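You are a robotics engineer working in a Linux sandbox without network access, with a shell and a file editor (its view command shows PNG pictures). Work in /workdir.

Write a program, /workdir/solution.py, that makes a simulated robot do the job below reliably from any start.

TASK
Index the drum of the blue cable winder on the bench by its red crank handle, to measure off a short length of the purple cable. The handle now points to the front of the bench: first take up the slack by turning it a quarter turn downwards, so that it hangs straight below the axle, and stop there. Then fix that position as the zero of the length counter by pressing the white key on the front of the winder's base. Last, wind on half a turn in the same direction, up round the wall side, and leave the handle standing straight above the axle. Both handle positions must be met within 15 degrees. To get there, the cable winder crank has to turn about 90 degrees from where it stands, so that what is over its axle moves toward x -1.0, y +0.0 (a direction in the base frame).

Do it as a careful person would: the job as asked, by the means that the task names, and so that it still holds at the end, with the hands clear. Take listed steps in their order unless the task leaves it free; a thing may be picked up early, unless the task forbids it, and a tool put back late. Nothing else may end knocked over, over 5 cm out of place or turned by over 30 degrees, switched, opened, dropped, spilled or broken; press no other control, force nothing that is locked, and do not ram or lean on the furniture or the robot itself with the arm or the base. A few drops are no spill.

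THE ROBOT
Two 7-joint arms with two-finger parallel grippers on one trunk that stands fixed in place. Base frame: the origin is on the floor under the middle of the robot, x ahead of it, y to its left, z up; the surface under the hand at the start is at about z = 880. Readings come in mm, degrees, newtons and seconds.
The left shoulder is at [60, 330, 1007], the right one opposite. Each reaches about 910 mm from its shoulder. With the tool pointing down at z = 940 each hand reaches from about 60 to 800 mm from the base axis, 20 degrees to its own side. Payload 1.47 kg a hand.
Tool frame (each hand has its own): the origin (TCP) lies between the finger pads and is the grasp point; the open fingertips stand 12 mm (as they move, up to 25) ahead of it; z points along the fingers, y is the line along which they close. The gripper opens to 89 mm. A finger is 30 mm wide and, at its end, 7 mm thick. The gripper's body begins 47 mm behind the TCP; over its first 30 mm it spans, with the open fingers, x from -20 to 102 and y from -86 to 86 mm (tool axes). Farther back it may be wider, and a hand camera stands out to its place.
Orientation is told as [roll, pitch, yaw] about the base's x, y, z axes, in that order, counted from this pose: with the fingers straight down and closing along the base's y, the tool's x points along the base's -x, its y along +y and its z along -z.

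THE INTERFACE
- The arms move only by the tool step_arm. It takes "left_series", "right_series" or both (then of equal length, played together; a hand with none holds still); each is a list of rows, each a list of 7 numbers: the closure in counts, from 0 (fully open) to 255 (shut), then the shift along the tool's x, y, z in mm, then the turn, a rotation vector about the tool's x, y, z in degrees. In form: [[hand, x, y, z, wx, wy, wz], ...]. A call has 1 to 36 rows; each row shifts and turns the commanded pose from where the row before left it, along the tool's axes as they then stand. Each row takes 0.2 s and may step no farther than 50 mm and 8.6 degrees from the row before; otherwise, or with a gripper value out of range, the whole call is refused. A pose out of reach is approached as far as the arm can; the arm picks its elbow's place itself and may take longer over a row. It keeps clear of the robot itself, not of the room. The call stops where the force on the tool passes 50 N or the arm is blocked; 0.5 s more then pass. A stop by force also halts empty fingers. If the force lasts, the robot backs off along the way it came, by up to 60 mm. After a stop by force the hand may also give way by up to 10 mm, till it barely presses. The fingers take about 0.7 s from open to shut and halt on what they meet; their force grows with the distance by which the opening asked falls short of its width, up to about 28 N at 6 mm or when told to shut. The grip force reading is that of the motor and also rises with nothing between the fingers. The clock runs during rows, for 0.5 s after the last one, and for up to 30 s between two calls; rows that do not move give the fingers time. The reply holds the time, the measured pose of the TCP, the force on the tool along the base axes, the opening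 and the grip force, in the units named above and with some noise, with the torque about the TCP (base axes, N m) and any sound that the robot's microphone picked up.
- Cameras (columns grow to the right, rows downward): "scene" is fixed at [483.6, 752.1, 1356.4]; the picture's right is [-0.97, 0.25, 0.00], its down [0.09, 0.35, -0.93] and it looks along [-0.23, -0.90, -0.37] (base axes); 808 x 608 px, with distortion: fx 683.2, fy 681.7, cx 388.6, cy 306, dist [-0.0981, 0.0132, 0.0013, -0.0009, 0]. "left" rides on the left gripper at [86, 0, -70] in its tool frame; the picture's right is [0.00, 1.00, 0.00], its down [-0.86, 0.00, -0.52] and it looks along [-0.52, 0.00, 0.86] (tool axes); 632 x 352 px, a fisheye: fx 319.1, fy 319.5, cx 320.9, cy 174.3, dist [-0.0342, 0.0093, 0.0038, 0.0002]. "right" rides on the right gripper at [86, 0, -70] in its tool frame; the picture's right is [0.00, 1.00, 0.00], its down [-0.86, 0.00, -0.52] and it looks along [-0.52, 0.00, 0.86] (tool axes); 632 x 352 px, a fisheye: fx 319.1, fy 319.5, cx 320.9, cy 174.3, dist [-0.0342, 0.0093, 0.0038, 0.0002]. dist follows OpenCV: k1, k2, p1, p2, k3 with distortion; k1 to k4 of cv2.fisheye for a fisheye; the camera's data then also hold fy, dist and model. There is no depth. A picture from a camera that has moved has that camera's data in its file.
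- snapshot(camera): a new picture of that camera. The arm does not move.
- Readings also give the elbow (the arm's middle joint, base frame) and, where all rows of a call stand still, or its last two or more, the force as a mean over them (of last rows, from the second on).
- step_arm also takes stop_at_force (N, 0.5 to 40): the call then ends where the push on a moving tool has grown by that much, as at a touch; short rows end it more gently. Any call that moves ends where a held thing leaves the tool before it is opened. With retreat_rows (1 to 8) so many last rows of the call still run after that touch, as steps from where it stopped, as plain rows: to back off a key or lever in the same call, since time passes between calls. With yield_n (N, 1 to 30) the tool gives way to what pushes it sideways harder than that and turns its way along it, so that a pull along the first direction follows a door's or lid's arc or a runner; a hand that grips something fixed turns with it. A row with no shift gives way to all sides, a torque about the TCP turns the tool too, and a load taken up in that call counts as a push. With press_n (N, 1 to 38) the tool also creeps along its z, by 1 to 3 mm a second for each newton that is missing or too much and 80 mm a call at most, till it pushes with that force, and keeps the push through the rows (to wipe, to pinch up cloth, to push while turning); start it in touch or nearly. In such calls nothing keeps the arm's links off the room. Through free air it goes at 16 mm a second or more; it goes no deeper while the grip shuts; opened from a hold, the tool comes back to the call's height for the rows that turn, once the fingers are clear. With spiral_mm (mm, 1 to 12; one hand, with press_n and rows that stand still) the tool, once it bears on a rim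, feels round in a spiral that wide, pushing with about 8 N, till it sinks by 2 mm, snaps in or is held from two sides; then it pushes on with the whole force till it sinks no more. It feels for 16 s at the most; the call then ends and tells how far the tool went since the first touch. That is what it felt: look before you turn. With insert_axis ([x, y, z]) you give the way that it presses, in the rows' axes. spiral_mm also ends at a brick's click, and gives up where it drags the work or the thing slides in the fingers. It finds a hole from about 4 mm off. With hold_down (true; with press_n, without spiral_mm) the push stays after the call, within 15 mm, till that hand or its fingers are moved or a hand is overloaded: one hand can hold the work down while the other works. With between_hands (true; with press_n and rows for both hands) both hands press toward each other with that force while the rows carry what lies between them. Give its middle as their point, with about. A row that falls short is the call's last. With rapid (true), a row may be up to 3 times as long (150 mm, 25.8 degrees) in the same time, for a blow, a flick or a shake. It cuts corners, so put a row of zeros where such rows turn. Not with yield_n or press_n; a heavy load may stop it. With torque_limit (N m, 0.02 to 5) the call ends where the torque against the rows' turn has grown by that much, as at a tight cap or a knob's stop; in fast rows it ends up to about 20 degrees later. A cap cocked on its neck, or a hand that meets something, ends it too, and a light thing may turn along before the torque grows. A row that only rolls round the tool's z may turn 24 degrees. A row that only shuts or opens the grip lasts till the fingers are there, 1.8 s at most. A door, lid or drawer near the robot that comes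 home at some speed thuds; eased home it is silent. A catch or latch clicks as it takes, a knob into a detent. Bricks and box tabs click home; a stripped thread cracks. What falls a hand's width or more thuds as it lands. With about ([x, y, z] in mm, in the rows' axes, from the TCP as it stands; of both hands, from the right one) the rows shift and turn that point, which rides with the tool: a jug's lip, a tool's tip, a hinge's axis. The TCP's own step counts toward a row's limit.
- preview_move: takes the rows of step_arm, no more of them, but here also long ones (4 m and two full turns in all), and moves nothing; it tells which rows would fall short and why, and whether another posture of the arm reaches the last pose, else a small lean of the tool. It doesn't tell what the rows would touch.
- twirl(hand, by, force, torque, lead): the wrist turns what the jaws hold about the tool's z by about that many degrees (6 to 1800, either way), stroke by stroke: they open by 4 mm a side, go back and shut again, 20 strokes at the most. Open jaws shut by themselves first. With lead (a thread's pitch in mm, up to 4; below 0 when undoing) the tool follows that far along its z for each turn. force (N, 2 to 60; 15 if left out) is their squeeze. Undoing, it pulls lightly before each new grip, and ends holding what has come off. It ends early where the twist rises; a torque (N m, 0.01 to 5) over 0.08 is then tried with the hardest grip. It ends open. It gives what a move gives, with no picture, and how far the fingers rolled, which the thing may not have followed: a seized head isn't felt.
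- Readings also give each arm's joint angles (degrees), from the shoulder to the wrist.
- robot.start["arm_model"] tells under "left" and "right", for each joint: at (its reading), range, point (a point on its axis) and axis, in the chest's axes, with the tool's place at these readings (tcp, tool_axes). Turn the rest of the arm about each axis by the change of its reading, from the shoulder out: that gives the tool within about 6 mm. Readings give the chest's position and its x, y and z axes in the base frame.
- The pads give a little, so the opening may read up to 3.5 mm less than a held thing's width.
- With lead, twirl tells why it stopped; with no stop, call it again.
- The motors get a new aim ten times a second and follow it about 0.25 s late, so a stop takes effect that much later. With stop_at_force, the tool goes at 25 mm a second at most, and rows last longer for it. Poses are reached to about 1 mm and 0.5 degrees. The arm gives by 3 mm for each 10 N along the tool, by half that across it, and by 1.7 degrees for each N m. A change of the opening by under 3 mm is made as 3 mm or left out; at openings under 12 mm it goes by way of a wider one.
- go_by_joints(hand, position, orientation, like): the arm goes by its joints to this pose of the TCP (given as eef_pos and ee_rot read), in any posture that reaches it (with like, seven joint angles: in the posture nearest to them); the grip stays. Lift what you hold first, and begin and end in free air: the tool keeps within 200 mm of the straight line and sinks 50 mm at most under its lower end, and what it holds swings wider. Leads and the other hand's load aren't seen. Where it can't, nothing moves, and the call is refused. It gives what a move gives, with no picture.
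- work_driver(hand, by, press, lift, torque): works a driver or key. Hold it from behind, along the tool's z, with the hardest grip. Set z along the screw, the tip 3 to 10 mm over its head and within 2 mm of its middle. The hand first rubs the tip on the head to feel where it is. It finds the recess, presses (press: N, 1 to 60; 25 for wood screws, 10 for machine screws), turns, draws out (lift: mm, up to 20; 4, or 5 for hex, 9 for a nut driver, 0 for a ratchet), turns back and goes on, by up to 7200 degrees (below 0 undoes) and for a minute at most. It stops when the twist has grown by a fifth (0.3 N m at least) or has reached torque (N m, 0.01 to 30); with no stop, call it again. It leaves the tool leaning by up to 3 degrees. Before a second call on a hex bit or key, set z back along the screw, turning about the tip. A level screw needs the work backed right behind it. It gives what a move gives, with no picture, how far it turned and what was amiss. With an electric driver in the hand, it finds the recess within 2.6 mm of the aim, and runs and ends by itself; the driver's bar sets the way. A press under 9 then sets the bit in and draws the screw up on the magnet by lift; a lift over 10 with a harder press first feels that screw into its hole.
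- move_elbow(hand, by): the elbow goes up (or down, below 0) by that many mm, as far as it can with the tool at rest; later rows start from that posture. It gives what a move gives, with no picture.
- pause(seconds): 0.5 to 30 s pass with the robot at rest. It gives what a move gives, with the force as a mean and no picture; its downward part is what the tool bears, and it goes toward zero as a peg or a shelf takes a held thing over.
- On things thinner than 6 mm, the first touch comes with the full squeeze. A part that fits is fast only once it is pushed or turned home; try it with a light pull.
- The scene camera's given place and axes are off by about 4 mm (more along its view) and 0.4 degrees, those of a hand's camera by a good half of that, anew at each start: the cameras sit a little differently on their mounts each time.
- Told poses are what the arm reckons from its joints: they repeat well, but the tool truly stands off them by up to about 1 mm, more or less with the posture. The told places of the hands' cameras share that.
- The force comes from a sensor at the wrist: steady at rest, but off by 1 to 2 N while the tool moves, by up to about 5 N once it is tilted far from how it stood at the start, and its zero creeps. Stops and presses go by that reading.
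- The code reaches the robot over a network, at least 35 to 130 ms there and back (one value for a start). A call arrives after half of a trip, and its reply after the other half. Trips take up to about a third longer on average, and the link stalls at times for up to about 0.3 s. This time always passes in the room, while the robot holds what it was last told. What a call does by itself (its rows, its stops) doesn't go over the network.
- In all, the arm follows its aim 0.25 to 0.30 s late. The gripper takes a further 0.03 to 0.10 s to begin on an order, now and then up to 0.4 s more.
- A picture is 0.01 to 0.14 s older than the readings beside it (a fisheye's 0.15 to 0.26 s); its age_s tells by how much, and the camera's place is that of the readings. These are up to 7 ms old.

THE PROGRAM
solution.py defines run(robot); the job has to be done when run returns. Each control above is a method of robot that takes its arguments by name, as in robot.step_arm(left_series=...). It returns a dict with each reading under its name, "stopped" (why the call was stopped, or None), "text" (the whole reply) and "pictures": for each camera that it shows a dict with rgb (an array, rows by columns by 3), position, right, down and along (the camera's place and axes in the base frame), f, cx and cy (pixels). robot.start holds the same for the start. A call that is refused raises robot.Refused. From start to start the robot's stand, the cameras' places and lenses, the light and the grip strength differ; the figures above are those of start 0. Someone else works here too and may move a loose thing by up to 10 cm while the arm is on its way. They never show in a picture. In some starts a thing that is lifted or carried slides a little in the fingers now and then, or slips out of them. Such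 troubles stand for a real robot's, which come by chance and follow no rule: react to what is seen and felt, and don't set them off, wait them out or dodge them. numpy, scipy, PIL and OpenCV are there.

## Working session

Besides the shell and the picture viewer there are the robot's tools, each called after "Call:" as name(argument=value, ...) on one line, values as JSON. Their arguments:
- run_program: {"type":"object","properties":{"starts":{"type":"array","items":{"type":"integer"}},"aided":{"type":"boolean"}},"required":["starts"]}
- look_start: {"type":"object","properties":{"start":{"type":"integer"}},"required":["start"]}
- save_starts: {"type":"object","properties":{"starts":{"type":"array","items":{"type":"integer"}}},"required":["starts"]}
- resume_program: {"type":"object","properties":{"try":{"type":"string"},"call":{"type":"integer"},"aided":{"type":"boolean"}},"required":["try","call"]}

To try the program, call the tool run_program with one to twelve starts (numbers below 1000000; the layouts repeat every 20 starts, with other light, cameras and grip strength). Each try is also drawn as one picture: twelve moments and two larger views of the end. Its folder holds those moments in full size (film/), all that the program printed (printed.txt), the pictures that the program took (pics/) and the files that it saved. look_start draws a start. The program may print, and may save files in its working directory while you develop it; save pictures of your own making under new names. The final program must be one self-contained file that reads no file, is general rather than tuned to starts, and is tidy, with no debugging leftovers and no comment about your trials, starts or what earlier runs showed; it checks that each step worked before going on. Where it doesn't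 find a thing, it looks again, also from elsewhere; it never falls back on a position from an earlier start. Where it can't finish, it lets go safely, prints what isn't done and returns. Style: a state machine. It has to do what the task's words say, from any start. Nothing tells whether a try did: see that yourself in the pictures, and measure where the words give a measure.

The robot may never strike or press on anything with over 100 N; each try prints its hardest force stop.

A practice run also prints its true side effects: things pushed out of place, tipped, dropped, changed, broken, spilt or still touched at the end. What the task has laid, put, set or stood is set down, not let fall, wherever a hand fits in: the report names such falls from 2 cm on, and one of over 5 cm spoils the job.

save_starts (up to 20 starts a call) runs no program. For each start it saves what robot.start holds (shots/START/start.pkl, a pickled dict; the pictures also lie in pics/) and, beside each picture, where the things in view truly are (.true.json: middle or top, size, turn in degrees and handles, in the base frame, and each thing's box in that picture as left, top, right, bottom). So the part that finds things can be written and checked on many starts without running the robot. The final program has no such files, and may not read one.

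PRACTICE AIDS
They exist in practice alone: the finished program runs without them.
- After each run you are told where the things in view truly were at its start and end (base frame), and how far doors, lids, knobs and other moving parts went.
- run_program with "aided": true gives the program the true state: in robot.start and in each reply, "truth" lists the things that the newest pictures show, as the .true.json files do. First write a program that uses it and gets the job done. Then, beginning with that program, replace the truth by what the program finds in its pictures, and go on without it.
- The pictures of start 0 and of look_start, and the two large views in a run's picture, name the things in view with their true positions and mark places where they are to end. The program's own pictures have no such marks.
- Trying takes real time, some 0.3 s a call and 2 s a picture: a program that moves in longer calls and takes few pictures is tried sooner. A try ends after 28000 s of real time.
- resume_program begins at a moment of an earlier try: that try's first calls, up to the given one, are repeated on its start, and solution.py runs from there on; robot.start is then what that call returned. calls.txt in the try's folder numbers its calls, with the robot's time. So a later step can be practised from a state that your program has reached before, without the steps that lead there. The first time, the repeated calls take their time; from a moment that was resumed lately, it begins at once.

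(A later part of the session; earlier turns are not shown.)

Call:
run_program(starts=[4022,5024,5025,5026,5027,5028,5029,5030,5031,5032,5033,5034])

```text
start 4022: the program ran to its end; ended at 99 s after 77 calls; force stops 0; side effects: none; picture: runs/012_start4022/film.png
truly, at the start (base frame, mm): cable winder crank middle [499.0, -22.0, 1062.0], turned to 90.0 degrees (shut 0.0, open 360.0); cable winder zero key middle [445.0, 100.0, 902.0], slid to -0.0 (shut 0.0, open 3.0); worn power lead second plug middle [456.0, 210.0, 897.0], turned -90.0 degrees; crimp press left die middle [510.0, -538.0, 987.0], slid to -0.0 (shut 0.0, open 7.0)
truly, at the end (base frame, mm): cable winder crank middle [500.0, -22.0, 1063.0], turned to 359.4 degrees (shut 0.0, open 360.0); cable winder zero key middle [445.0, 100.0, 902.0], slid to -0.0 (shut 0.0, open 3.0); worn power lead second plug middle [456.0, 210.0, 897.0], turned -90.0 degrees; converter box middle [786.0, -138.0, 1363.0], turned -87.0 degrees; worn power lead first plug middle [456.0, 280.0, 897.0], turned -90.0 degrees; power lead second plug middle [456.0, 355.0, 897.0], turned -90.0 degrees; converter box middle [787.0, 19.0, 1363.0], turned -92.0 degrees; power lead first plug middle [456.0, 425.0, 897.0], turned -90.0 degrees; converter box middle [786.0, 14.0, 1389.0], turned -85.0 degrees; crimp press right die middle [510.0, -582.0, 987.0], slid to -0.0 (shut 0.0, open 7.0)
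truly, parts that move: cable winder crank turns from 0 (shut) to 360 (open) degrees: 90 at the start, 89.5 to 359.4 on the way, 359.4 at the end; cable winder zero key slides from 0 (shut) to 3 (open) mm: -0 at the start, -0 to 3 on the way, -0 at the end; crimp press left die slides from 0 (shut) to 7 (open) mm: -0 at the start, -0 to -0 on the way, -0 at the end; crimp press lever turns from 0 (shut) to 75 (open) degrees: -0 at the start, -0 to -0 on the way, -0 at the end; crimp press right die slides from 0 (shut) to 7 (open) mm: -0 at the start, -0 to -0 on the way, -0 at the end; safety tester start key slides from 0 (shut) to 3 (open) mm: -0 at the start, -0 to -0 on the way, -0 at the end
The red handle is at [ 416. -160. 1065.].
The handle stands at 89.9 degrees.
The handle stands at 178.6 degrees.
The white key is at [445.  99. 905.].
Key pressed. Click heard: True. Counter reads zero: True.
The handle stands at 178.7 degrees.
The handle stands at 359.2 degrees.
All three steps are done.

start 5024: the program ran to its end; ended at 100 s after 78 calls; force stops 0; side effects: none; picture: runs/012_start5024/film.png
truly, at the start (base frame, mm): cable winder crank middle [499.0, 78.0, 1062.0], turned to 90.0 degrees (shut 0.0, open 360.0); cable winder zero key middle [445.0, 200.0, 902.0], slid to -0.0 (shut 0.0, open 3.0); worn power lead second plug middle [456.0, 310.0, 897.0], turned -90.0 degrees; worn power lead first plug middle [456.0, 380.0, 897.0], turned -90.0 degrees; power lead second plug middle [456.0, 455.0, 897.0], turned -90.0 degrees; crimp press left die middle [510.0, -438.0, 987.0], slid to -0.0 (shut 0.0, open 7.0); converter box middle [786.0, -38.0, 1363.0], turned -87.0 degrees; converter box middle [789.0, -202.0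, 1363.0], turned -88.0 degrees
truly, at the end (base frame, mm): cable winder crank middle [500.0, 78.0, 1063.0], turned to 359.5 degrees (shut 0.0, open 360.0); cable winder zero key middle [445.0, 200.0, 902.0], slid to -0.0 (shut 0.0, open 3.0); converter box middle [789.0, -202.0, 1363.0], turned -88.0 degrees; worn power lead second plug middle [456.0, 310.0, 897.0], turned -90.0 degrees; converter box middle [786.0, -38.0, 1363.0], turned -87.0 degrees; worn power lead first plug middle [456.0, 380.0, 897.0], turned -90.0 degrees; power lead second plug middle [456.0, 455.0, 897.0], turned -90.0 degrees; converter box middle [787.0, -354.0, 1363.0], turned -93.0 degrees; converter box middle [787.0, 119.0, 1363.0], turned -92.0 degrees; power lead first plug middle [456.0, 525.0, 897.0], turned -90.0 degrees; converter box middle [786.0, 114.0, 1389.0], turned -85.0 degrees; crimp press right die middle [510.0, -482.0, 987.0], slid to -0.0 (shut 0.0, open 7.0); crimp press lever middle [578.0, -560.0, 1141.0], turned to -0.0 degrees (shut 0.0, open 75.0)
truly, parts that move: cable winder crank turns from 0 (shut) to 360 (open) degrees: 90 at the start, 90 to 359.5 on the way, 359.5 at the end; cable winder zero key slides from 0 (shut) to 3 (open) mm: -0 at the start, -0 to 3 on the way, -0 at the end; crimp press left die slides from 0 (shut) to 7 (open) mm: -0 at the start, -0 to -0 on the way, -0 at the end; crimp press right die slides from 0 (shut) to 7 (open) mm: -0 at the start, -0 to -0 on the way, -0 at the end; crimp press lever turns from 0 (shut) to 75 (open) degrees: -0 at the start, -0 to -0 on the way, -0 at the end; safety tester start key slides from 0 (shut) to 3 (open) mm: -0 at the start, -0 to -0 on the way, -0 at the end
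The red handle is at [ 417.  -61. 1057.].
The handle stands at 90.2 degrees.
The handle stands at 180.8 degrees.
The white key is at [444. 198. 907.].
Key pressed. Click heard: True. Counter reads zero: True.
The handle stands at 180.6 degrees.
The handle stands at 360.7 degrees.
All three steps are done.

start 5025: the program ran to its end; ended at 97 s after 76 calls; force stops 0; side effects: none; picture: runs/012_start5025/film.png
truly, at the start (base frame, mm): cable winder crank middle [549.0, 28.0, 1062.0], turned to 90.0 degrees (shut 0.0, open 360.0); cable winder zero key middle [495.0, 150.0, 902.0], slid to -0.0 (shut 0.0, open 3.0); worn power lead second plug middle [506.0, 260.0, 897.0], turned -90.0 degrees; worn power lead first plug middle [506.0, 330.0, 897.0], turned -90.0 degrees; power lead second plug middle [506.0, 405.0, 897.0], turned -90.0 degrees
truly, at the end (base frame, mm): cable winder crank middle [550.0, 28.0, 1063.0], turned to 359.9 degrees (shut 0.0, open 360.0); cable winder zero key middle [495.0, 150.0, 902.0], slid to -0.0 (shut 0.0, open 3.0); worn power lead second plug middle [506.0, 260.0, 897.0], turned -90.0 degrees; converter box middle [839.0, -252.0, 1363.0], turned -88.0 degrees; converter box middle [836.0, -88.0, 1363.0], turned -87.0 degrees; worn power lead first plug middle [506.0, 330.0, 897.0], turned -90.0 degrees; power lead second plug middle [506.0, 405.0, 897.0], turned -90.0 degrees; converter box middle [837.0, -404.0, 1363.0], turned -93.0 degrees; power lead first plug middle [506.0, 475.0, 897.0], turned -90.0 degrees; converter box middle [837.0, 69.0, 1363.0], turned -92.0 degrees; converter box middle [836.0, 64.0, 1389.0], turned -85.0 degrees; crimp press right die middle [560.0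, -532.0, 987.0], slid to -0.0 (shut 0.0, open 7.0)
truly, parts that move: cable winder crank turns from 0 (shut) to 360 (open) degrees: 90 at the start, 89.8 to 359.9 on the way, 359.9 at the end; cable winder zero key slides from 0 (shut) to 3 (open) mm: -0 at the start, -0 to 3 on the way, -0 at the end; crimp press left die slides from 0 (shut) to 7 (open) mm: -0 at the start, -0 to -0 on the way, -0 at the end; crimp press right die slides from 0 (shut) to 7 (open) mm: -0 at the start, -0 to -0 on the way, -0 at the end; crimp press lever turns from 0 (shut) to 75 (open) degrees: -0 at the start, -0 to -0 on the way, -0 at the end; safety tester start key slides from 0 (shut) to 3 (open) mm: -0 at the start, -0 to -0 on the way, -0 at the end
The red handle is at [ 467. -112. 1058.].
The handle stands at 89.9 degrees.
The handle stands at 180.0 degrees.
The white key is at [499. 152. 899.].
Key pressed. Click heard: True. Counter reads zero: True.
The handle stands at 180.0 degrees.
The handle stands at 360.8 degrees.
All three steps are done.

start 5026: the program ran to its end; ended at 98 s after 76 calls; force stops 0; side effects: none; picture: runs/012_start5026/film.png
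truly, at the start (base frame, mm): cable winder crank middle [499.0, -22.0, 1062.0], turned to 90.0 degrees (shut 0.0, open 360.0); cable winder zero key middle [445.0, 100.0, 902.0], slid to -0.0 (shut 0.0, open 3.0); worn power lead second plug middle [456.0, 210.0, 897.0], turned -90.0 degrees; worn power lead first plug middle [456.0, 280.0, 897.0], turned -90.0 degrees; power lead second plug middle [456.0, 355.0, 897.0], turned -90.0 degrees; power lead first plug middle [456.0, 425.0, 897.0], turned -90.0 degrees
truly, at the end (base frame, mm): cable winder crank middle [500.0, -22.0, 1063.0], turned to 359.0 degrees (shut 0.0, open 360.0); cable winder zero key middle [445.0, 100.0, 902.0], slid to -0.0 (shut 0.0, open 3.0); converter box middle [789.0, -302.0, 1363.0], turned -88.0 degrees; worn power lead second plug middle [456.0, 210.0, 897.0], turned -90.0 degrees; converter box middle [786.0, -138.0, 1363.0], turned -87.0 degrees; worn power lead first plug middle [456.0, 280.0, 897.0], turned -90.0 degrees; power lead second plug middle [456.0, 355.0, 897.0], turned -90.0 degrees; converter box middle [787.0, -454.0, 1363.0], turned -93.0 degrees; power lead first plug middle [456.0, 425.0, 897.0], turned -90.0 degrees; converter box middle [787.0, 20.0, 1363.0], turned -92.0 degrees; converter box middle [786.0, 15.0, 1389.0], turned -85.0 degrees; crimp press right die middle [510.0, -582.0, 987.0], slid to -0.0 (shut 0.0, open 7.0)
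truly, parts that move: cable winder crank turns from 0 (shut) to 360 (open) degrees: 90 at the start, 89.6 to 359 on the way, 359 at the end; cable winder zero key slides from 0 (shut) to 3 (open) mm: -0 at the start, -0 to 3 on the way, -0 at the end; crimp press left die slides from 0 (shut) to 7 (open) mm: -0 at the start, -0 to -0 on the way, -0 at the end; crimp press right die slides from 0 (shut) to 7 (open) mm: -0 at the start, -0 to -0 on the way, -0 at the end; crimp press lever turns from 0 (shut) to 75 (open) degrees: -0 at the start, -0 to -0 on the way, -0 at the end; safety tester start key slides from 0 (shut) to 3 (open) mm: -0 at the start, -0 to -0 on the way, -0 at the end
The red handle is at [ 415. -160. 1061.].
The handle stands at 89.2 degrees.
The handle stands at 178.6 degrees.
The white key is at [444. 101. 908.].
Key pressed. Click heard: True. Counter reads zero: True.
The handle stands at 178.6 degrees.
The handle stands at 358.9 degrees.
All three steps are done.

start 5027: the program ran to its end; ended at 97 s after 75 calls; force stops 0; side effects: none; picture: runs/012_start5027/film.png
truly, at the start (base frame, mm): cable winder crank middle [499.0, 28.0, 1062.0], turned to 90.0 degrees (shut 0.0, open 360.0); cable winder zero key middle [445.0, 150.0, 902.0], slid to -0.0 (shut 0.0, open 3.0); worn power lead second plug middle [456.0, 260.0, 897.0], turned -90.0 degrees; worn power lead first plug middle [456.0, 330.0, 897.0], turned -90.0 degrees; power lead second plug middle [456.0, 405.0, 897.0], turned -90.0 degrees
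truly, at the end (base frame, mm): cable winder crank middle [500.0, 28.0, 1063.0], turned to 359.1 degrees (shut 0.0, open 360.0); cable winder zero key middle [445.0, 150.0, 902.0], slid to -0.0 (shut 0.0, open 3.0); worn power lead second plug middle [456.0, 260.0, 897.0], turned -90.0 degrees; converter box middle [789.0, -252.0, 1363.0], turned -88.0 degrees; converter box middle [786.0, -88.0, 1363.0], turned -87.0 degrees; worn power lead first plug middle [456.0, 330.0, 897.0], turned -90.0 degrees; power lead second plug middle [456.0, 405.0, 897.0], turned -90.0 degrees; converter box middle [787.0, -404.0, 1363.0], turned -93.0 degrees; power lead first plug middle [456.0, 475.0, 897.0], turned -90.0 degrees; converter box middle [787.0, 70.0, 1363.0], turned -92.0 degrees; converter box middle [786.0, 65.0, 1389.0], turned -85.0 degrees; crimp press right die middle [510.0, -532.0, 987.0], slid to -0.0 (shut 0.0, open 7.0); crimp press lever middle [579.0, -610.0, 1141.0], turned to -0.0 degrees (shut 0.0, open 75.0)
truly, parts that move: cable winder crank turns from 0 (shut) to 360 (open) degrees: 90 at the start, 89.6 to 359.1 on the way, 359.1 at the end; cable winder zero key slides from 0 (shut) to 3 (open) mm: -0 at the start, -0 to 3 on the way, -0 at the end; crimp press left die slides from 0 (shut) to 7 (open) mm: -0 at the start, -0 to -0 on the way, -0 at the end; crimp press right die slides from 0 (shut) to 7 (open) mm: -0 at the start, -0 to -0 on the way, -0 at the end; crimp press lever turns from 0 (shut) to 75 (open) degrees: -0 at the start, -0 to -0 on the way, -0 at the end; safety tester start key slides from 0 (shut) to 3 (open) mm: -0 at the start, -0 to -0 on the way, -0 at the end
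The red handle is at [ 417. -112. 1053.].
The handle stands at 89.9 degrees.
The handle stands at 179.3 degrees.
The white key is at [448. 150. 900.].
Key pressed. Click heard: True. Counter reads zero: True.
The handle stands at 179.3 degrees.
The handle stands at 360.4 degrees.
All three steps are done.

start 5028: the program ran to its end; ended at 100 s after 78 calls; force stops 0; side effects: none; picture: runs/012_start5028/film.png
truly, at the start (base frame, mm): cable winder crank middle [499.0, 78.0, 1062.0], turned to 90.0 degrees (shut 0.0, open 360.0); cable winder zero key middle [445.0, 200.0, 902.0], slid to -0.0 (shut 0.0, open 3.0); worn power lead second plug middle [456.0, 310.0, 897.0], turned -90.0 degrees; worn power lead first plug middle [456.0, 380.0, 897.0], turned -90.0 degrees; power lead second plug middle [456.0, 455.0, 897.0], turned -90.0 degrees; crimp press left die middle [510.0, -438.0, 987.0], slid to -0.0 (shut 0.0, open 7.0); converter box middle [786.0, -38.0, 1363.0], turned -87.0 degrees; power lead first plug middle [456.0, 525.0, 897.0], turned -90.0 degrees
truly, at the end (base frame, mm): cable winder crank middle [500.0, 78.0, 1063.0], turned to 360.0 degrees (shut 0.0, open 360.0); cable winder zero key middle [445.0, 200.0, 902.0], slid to -0.0 (shut 0.0, open 3.0); converter box middle [789.0, -202.0, 1363.0], turned -88.0 degrees; worn power lead second plug middle [456.0, 310.0, 897.0], turned -90.0 degrees; converter box middle [786.0, -38.0, 1363.0], turned -87.0 degrees; worn power lead first plug middle [456.0, 380.0, 897.0], turned -90.0 degrees; power lead second plug middle [456.0, 455.0, 897.0], turned -90.0 degrees; converter box middle [787.0, -354.0, 1363.0], turned -93.0 degrees; power lead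 first plug middle [456.0, 525.0, 897.0], turned -90.0 degrees; converter box middle [787.0, 119.0, 1363.0], turned -92.0 degrees; converter box middle [786.0, 114.0, 1389.0], turned -85.0 degrees; crimp press right die middle [510.0, -482.0, 987.0], slid to -0.0 (shut 0.0, open 7.0)
truly, parts that move: cable winder crank turns from 0 (shut) to 360 (open) degrees: 90 at the start, 89.6 to 360 on the way, 360 at the end; cable winder zero key slides from 0 (shut) to 3 (open) mm: -0 at the start, -0 to 3 on the way, -0 at the end; crimp press left die slides from 0 (shut) to 7 (open) mm: -0 at the start, -0 to -0 on the way, -0 at the end; crimp press right die slides from 0 (shut) to 7 (open) mm: -0 at the start, -0 to -0 on the way, -0 at the end; crimp press lever turns from 0 (shut) to 75 (open) degrees: -0 at the start, -0 to -0 on the way, -0 at the end; safety tester start key slides from 0 (shut) to 3 (open) mm: -0 at the start, -0 to -0 on the way, -0 at the end
The red handle is at [ 416.  -61. 1058.].
The handle stands at 89.4 degrees.
The handle stands at 179.6 degrees.
The white key is at [446. 202. 896.].
Key pressed. Click heard: True. Counter reads zero: True.
The handle stands at 179.6 degrees.
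The handle stands at 359.8 degrees.
All three steps are done.

start 5029: the program ran to its end; ended at 100 s after 76 calls; force stops 0; side effects: none; picture: runs/012_start5029/film.png
truly, at the start (base frame, mm): cable winder crank middle [549.0, 28.0, 1062.0], turned to 90.0 degrees (shut 0.0, open 360.0); cable winder zero key middle [495.0, 150.0, 902.0], slid to -0.0 (shut 0.0, open 3.0); worn power lead second plug middle [506.0, 260.0, 897.0], turned -90.0 degrees
truly, at the end (base frame, mm): cable winder crank middle [550.0, 28.0, 1063.0], turned to 359.8 degrees (shut 0.0, open 360.0); cable winder zero key middle [495.0, 150.0, 902.0], slid to -0.0 (shut 0.0, open 3.0); converter box middle [839.0, -252.0, 1363.0], turned -88.0 degrees; worn power lead second plug middle [506.0, 260.0, 897.0], turned -90.0 degrees; converter box middle [836.0, -88.0, 1363.0], turned -87.0 degrees; worn power lead first plug middle [506.0, 330.0, 897.0], turned -90.0 degrees; power lead second plug middle [506.0, 405.0, 897.0], turned -90.0 degrees; converter box middle [837.0, -404.0, 1363.0], turned -93.0 degrees; converter box middle [837.0, 70.0, 1363.0], turned -92.0 degrees; power lead first plug middle [506.0, 475.0, 897.0], turned -90.0 degrees; converter box middle [836.0, 65.0, 1389.0], turned -85.0 degrees; crimp press right die middle [560.0, -532.0, 987.0], slid to -0.0 (shut 0.0, open 7.0)
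truly, parts that move: cable winder crank turns from 0 (shut) to 360 (open) degrees: 90 at the start, 88.6 to 359.8 on the way, 359.8 at the end; cable winder zero key slides from 0 (shut) to 3 (open) mm: -0 at the start, -0 to 3 on the way, -0 at the end; crimp press left die slides from 0 (shut) to 7 (open) mm: -0 at the start, -0 to -0 on the way, -0 at the end; crimp press right die slides from 0 (shut) to 7 (open) mm: -0 at the start, -0 to -0 on the way, -0 at the end; crimp press lever turns from 0 (shut) to 75 (open) degrees: -0 at the start, -0 to -0 on the way, -0 at the end; safety tester start key slides from 0 (shut) to 3 (open) mm: -0 at the start, -0 to -0 on the way, -0 at the end
The red handle is at [ 466. -109. 1062.].
The handle stands at 88.8 degrees.
The handle stands at 177.8 degrees.
The white key is at [496. 150. 900.].
Key pressed. Click heard: True. Counter reads zero: True.
The handle stands at 177.8 degrees.
The handle stands at 359.2 degrees.
All three steps are done.

start 5030: the program ran to its end; ended at 100 s after 77 calls; force stops 0; side effects: none; picture: runs/012_start5030/film.png
truly, at the start (base frame, mm): cable winder crank middle [499.0, -22.0, 1062.0], turned to 90.0 degrees (shut 0.0, open 360.0); cable winder zero key middle [445.0, 100.0, 902.0], slid to -0.0 (shut 0.0, open 3.0); worn power lead second plug middle [456.0, 210.0, 897.0], turned -90.0 degrees; worn power lead first plug middle [456.0, 280.0, 897.0], turned -90.0 degrees; power lead second plug middle [456.0, 355.0, 897.0], turned -90.0 degrees; power lead first plug middle [456.0, 425.0, 897.0], turned -90.0 degrees
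truly, at the end (base frame, mm): cable winder crank middle [500.0, -22.0, 1063.0], turned to 358.5 degrees (shut 0.0, open 360.0); cable winder zero key middle [445.0, 100.0, 902.0], slid to -0.0 (shut 0.0, open 3.0); converter box middle [789.0, -302.0, 1363.0], turned -88.0 degrees; converter box middle [786.0, -138.0, 1363.0], turned -87.0 degrees; worn power lead second plug middle [456.0, 210.0, 897.0], turned -90.0 degrees; worn power lead first plug middle [456.0, 280.0, 897.0], turned -90.0 degrees; power lead second plug middle [456.0, 355.0, 897.0], turned -90.0 degrees; converter box middle [787.0, -454.0, 1363.0], turned -93.0 degrees; converter box middle [787.0, 20.0, 1363.0], turned -92.0 degrees; converter box middle [786.0, 15.0, 1389.0], turned -85.0 degrees; power lead first plug middle [456.0, 425.0, 897.0], turned -90.0 degrees; crimp press right die middle [510.0, -582.0, 987.0], slid to -0.0 (shut 0.0, open 7.0)
truly, parts that move: cable winder crank turns from 0 (shut) to 360 (open) degrees: 90 at the start, 89.7 to 358.5 on the way, 358.5 at the end; cable winder zero key slides from 0 (shut) to 3 (open) mm: -0 at the start, -0 to 3 on the way, -0 at the end; crimp press left die slides from 0 (shut) to 7 (open) mm: -0 at the start, -0 to -0 on the way, -0 at the end; crimp press right die slides from 0 (shut) to 7 (open) mm: -0 at the start, -0 to -0 on the way, -0 at the end; crimp press lever turns from 0 (shut) to 75 (open) degrees: -0 at the start, -0 to -0 on the way, -0 at the end; safety tester start key slides from 0 (shut) to 3 (open) mm: -0 at the start, -0 to -0 on the way, -0 at the end
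The red handle is at [ 417. -160. 1060.].
The handle stands at 90.1 degrees.
The handle stands at 179.3 degrees.
The white key is at [442.  98. 908.].
Key pressed. Click heard: True. Counter reads zero: True.
The handle stands at 179.1 degrees.
The handle stands at 359.1 degrees.
All three steps are done.

start 5031: the program ran to its end; ended at 100 s after 77 calls; force stops 0; side effects: none; picture: runs/012_start5031/film.png
truly, at the start (base frame, mm): cable winder crank middle [499.0, 28.0, 1062.0], turned to 90.0 degrees (shut 0.0, open 360.0); cable winder zero key middle [445.0, 150.0, 902.0], slid to -0.0 (shut 0.0, open 3.0); worn power lead second plug middle [456.0, 260.0, 897.0], turned -90.0 degrees; worn power lead first plug middle [456.0, 330.0, 897.0], turned -90.0 degrees; power lead second plug middle [456.0, 405.0, 897.0], turned -90.0 degrees; crimp press left die middle [510.0, -488.0, 987.0], slid to -0.0 (shut 0.0, open 7.0); converter box middle [786.0, -88.0, 1363.0], turned -87.0 degrees
truly, at the end (base frame, mm): cable winder crank middle [500.0, 28.0, 1063.0], turned to 359.5 degrees (shut 0.0, open 360.0); cable winder zero key middle [445.0, 150.0, 902.0], slid to -0.0 (shut 0.0, open 3.0); converter box middle [789.0, -252.0, 1363.0], turned -88.0 degrees; worn power lead second plug middle [456.0, 260.0, 897.0], turned -90.0 degrees; converter box middle [786.0, -88.0, 1363.0], turned -87.0 degrees; worn power lead first plug middle [456.0, 330.0, 897.0], turned -90.0 degrees; power lead second plug middle [456.0, 405.0, 897.0], turned -90.0 degrees; converter box middle [787.0, -404.0, 1363.0], turned -93.0 degrees; power lead first plug middle [456.0, 475.0, 897.0], turned -90.0 degrees; converter box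 middle [787.0, 70.0, 1363.0], turned -92.0 degrees; converter box middle [786.0, 65.0, 1389.0], turned -85.0 degrees; crimp press right die middle [510.0, -532.0, 987.0], slid to -0.0 (shut 0.0, open 7.0); crimp press lever middle [579.0, -610.0, 1141.0], turned to -0.0 degrees (shut 0.0, open 75.0)
truly, parts that move: cable winder crank turns from 0 (shut) to 360 (open) degrees: 90 at the start, 89.8 to 359.5 on the way, 359.5 at the end; cable winder zero key slides from 0 (shut) to 3 (open) mm: -0 at the start, -0 to 3 on the way, -0 at the end; crimp press left die slides from 0 (shut) to 7 (open) mm: -0 at the start, -0 to -0 on the way, -0 at the end; crimp press right die slides from 0 (shut) to 7 (open) mm: -0 at the start, -0 to -0 on the way, -0 at the end; crimp press lever turns from 0 (shut) to 75 (open) degrees: -0 at the start, -0 to -0 on the way, -0 at the end; safety tester start key slides from 0 (shut) to 3 (open) mm: -0 at the start, -0 to -0 on the way, -0 at the end
The red handle is at [ 418. -110. 1053.].
The handle stands at 88.8 degrees.
The handle stands at 178.5 degrees.
The white key is at [443. 148. 908.].
Key pressed. Click heard: True. Counter reads zero: True.
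The handle stands at 178.5 degrees.
The handle stands at 359.4 degrees.
All three steps are done.

start 5032: the program ran to its end; ended at 99 s after 76 calls; force stops 0; side effects: none; picture: runs/012_start5032/film.png
truly, at the start (base frame, mm): cable winder crank middle [499.0, 78.0, 1062.0], turned to 90.0 degrees (shut 0.0, open 360.0); cable winder zero key middle [445.0, 200.0, 902.0], slid to -0.0 (shut 0.0, open 3.0); worn power lead second plug middle [456.0, 310.0, 897.0], turned -90.0 degrees; worn power lead first plug middle [456.0, 380.0, 897.0], turned -90.0 degrees; power lead second plug middle [456.0, 455.0, 897.0], turned -90.0 degrees; crimp press left die middle [510.0, -438.0, 987.0], slid to -0.0 (shut 0.0, open 7.0); power lead first plug middle [456.0, 525.0, 897.0], turned -90.0 degrees
truly, at the end (base frame, mm): cable winder crank middle [500.0, 78.0, 1063.0], turned to 358.8 degrees (shut 0.0, open 360.0); cable winder zero key middle [445.0, 200.0, 902.0], slid to -0.0 (shut 0.0, open 3.0); converter box middle [789.0, -202.0, 1363.0], turned -88.0 degrees; worn power lead second plug middle [456.0, 310.0, 897.0], turned -90.0 degrees; converter box middle [786.0, -38.0, 1363.0], turned -87.0 degrees; worn power lead first plug middle [456.0, 380.0, 897.0], turned -90.0 degrees; power lead second plug middle [456.0, 455.0, 897.0], turned -90.0 degrees; converter box middle [787.0, -354.0, 1363.0], turned -93.0 degrees; converter box middle [787.0, 119.0, 1363.0], turned -92.0 degrees; power lead first plug middle [456.0, 525.0, 897.0], turned -90.0 degrees; converter box middle [786.0, 114.0, 1389.0], turned -85.0 degrees; crimp press right die middle [510.0, -482.0, 987.0], slid to -0.0 (shut 0.0, open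 7.0)
truly, parts that move: cable winder crank turns from 0 (shut) to 360 (open) degrees: 90 at the start, 88.8 to 358.8 on the way, 358.8 at the end; cable winder zero key slides from 0 (shut) to 3 (open) mm: -0 at the start, -0 to 3 on the way, -0 at the end; crimp press left die slides from 0 (shut) to 7 (open) mm: -0 at the start, -0 to -0 on the way, -0 at the end; crimp press right die slides from 0 (shut) to 7 (open) mm: -0 at the start, -0 to -0 on the way, -0 at the end; crimp press lever turns from 0 (shut) to 75 (open) degrees: -0 at the start, -0 to -0 on the way, -0 at the end; safety tester start key slides from 0 (shut) to 3 (open) mm: -0 at the start, -0 to -0 on the way, -0 at the end
The red handle is at [ 416.  -61. 1064.].
The handle stands at 89.7 degrees.
The handle stands at 178.4 degrees.
The white key is at [446. 203. 896.].
Key pressed. Click heard: True. Counter reads zero: True.
The handle stands at 178.5 degrees.
The handle stands at 359.2 degrees.
All three steps are done.

start 5033: the program ran to its end; ended at 103 s after 77 calls; force stops 0; side effects: none; picture: runs/012_start5033/film.png
truly, at the start (base frame, mm): cable winder crank middle [549.0, 28.0, 1062.0], turned to 90.0 degrees (shut 0.0, open 360.0); cable winder zero key middle [495.0, 150.0, 902.0], slid to -0.0 (shut 0.0, open 3.0); worn power lead second plug middle [506.0, 260.0, 897.0], turned -90.0 degrees; worn power lead first plug middle [506.0, 330.0, 897.0], turned -90.0 degrees; power lead second plug middle [506.0, 405.0, 897.0], turned -90.0 degrees
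truly, at the end (base frame, mm): cable winder crank middle [550.0, 28.0, 1063.0], turned to 360.1 degrees (shut 0.0, open 360.0); cable winder zero key middle [495.0, 150.0, 902.0], slid to -0.0 (shut 0.0, open 3.0); converter box middle [839.0, -252.0, 1363.0], turned -88.0 degrees; worn power lead second plug middle [506.0, 260.0, 897.0], turned -90.0 degrees; converter box middle [836.0, -88.0, 1363.0], turned -87.0 degrees; worn power lead first plug middle [506.0, 330.0, 897.0], turned -90.0 degrees; power lead second plug middle [506.0, 405.0, 897.0], turned -90.0 degrees; converter box middle [837.0, -404.0, 1363.0], turned -93.0 degrees; converter box middle [837.0, 70.0, 1363.0], turned -92.0 degrees; power lead first plug middle [506.0, 475.0, 897.0], turned -90.0 degrees; converter box middle [836.0, 65.0, 1389.0], turned -85.0 degrees; crimp press right die middle [560.0, -532.0, 987.0], slid to -0.0 (shut 0.0, open 7.0); crimp press lever middle [629.0, -610.0, 1141.0], turned to -0.0 degrees (shut 0.0, open 75.0)
truly, parts that move: cable winder crank turns from 0 (shut) to 360 (open) degrees: 90 at the start, 90 to 360.1 on the way, 360.1 at the end; cable winder zero key slides from 0 (shut) to 3 (open) mm: -0 at the start, -0 to 3 on the way, -0 at the end; crimp press left die slides from 0 (shut) to 7 (open) mm: -0 at the start, -0 to -0 on the way, -0 at the end; crimp press right die slides from 0 (shut) to 7 (open) mm: -0 at the start, -0 to -0 on the way, -0 at the end; crimp press lever turns from 0 (shut) to 75 (open) degrees: -0 at the start, -0 to -0 on the way, -0 at the end; safety tester start key slides from 0 (shut) to 3 (open) mm: -0 at the start, -0 to -0 on the way, -0 at the end
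The red handle is at [ 466. -111. 1055.].
The handle stands at 90.7 degrees.
The handle stands at 181.1 degrees.
The white key is at [498. 148. 897.].
Key pressed. Click heard: True. Counter reads zero: True.
The handle stands at 181.1 degrees.
The handle stands at 361.1 degrees.
All three steps are done.

start 5034: the program ran to its end; ended at 102 s after 76 calls; force stops 0; side effects: none; picture: runs/012_start5034/film.png
truly, at the start (base frame, mm): cable winder crank middle [499.0, -22.0, 1062.0], turned to 90.0 degrees (shut 0.0, open 360.0); cable winder zero key middle [445.0, 100.0, 902.0], slid to -0.0 (shut 0.0, open 3.0); worn power lead second plug middle [456.0, 210.0, 897.0], turned -90.0 degrees; worn power lead first plug middle [456.0, 280.0, 897.0], turned -90.0 degrees
truly, at the end (base frame, mm): cable winder crank middle [500.0, -22.0, 1063.0], turned to 359.3 degrees (shut 0.0, open 360.0); cable winder zero key middle [445.0, 100.0, 902.0], slid to -0.0 (shut 0.0, open 3.0); worn power lead second plug middle [456.0, 210.0, 897.0], turned -90.0 degrees; converter box middle [789.0, -302.0, 1363.0], turned -88.0 degrees; converter box middle [786.0, -138.0, 1363.0], turned -87.0 degrees; worn power lead first plug middle [456.0, 280.0, 897.0], turned -90.0 degrees; power lead second plug middle [456.0, 355.0, 897.0], turned -90.0 degrees; converter box middle [787.0, -454.0, 1363.0], turned -93.0 degrees; power lead first plug middle [456.0, 425.0, 897.0], turned -90.0 degrees; converter box middle [787.0, 20.0, 1363.0], turned -92.0 degrees; converter box middle [786.0, 15.0, 1389.0], turned -85.0 degrees; crimp press right die middle [510.0, -582.0, 987.0], slid to -0.0 (shut 0.0, open 7.0)
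truly, parts that move: cable winder crank turns from 0 (shut) to 360 (open) degrees: 90 at the start, 89.8 to 359.3 on the way, 359.3 at the end; cable winder zero key slides from 0 (shut) to 3 (open) mm: -0 at the start, -0 to 3 on the way, -0 at the end; crimp press left die slides from 0 (shut) to 7 (open) mm: -0 at the start, -0 to -0 on the way, -0 at the end; crimp press right die slides from 0 (shut) to 7 (open) mm: -0 at the start, -0 to -0 on the way, -0 at the end; crimp press lever turns from 0 (shut) to 75 (open) degrees: -0 at the start, -0 to -0 on the way, -0 at the end; safety tester start key slides from 0 (shut) to 3 (open) mm: -0 at the start, -0 to -0 on the way, -0 at the end
The red handle is at [ 415. -160. 1062.].
The handle stands at 89.7 degrees.
The handle stands at 179.7 degrees.
The white key is at [449. 102. 898.].
Key pressed. Click heard: True. Counter reads zero: True.
The handle stands at 179.8 degrees.
The handle stands at 359.0 degrees.
All three steps are done.
```

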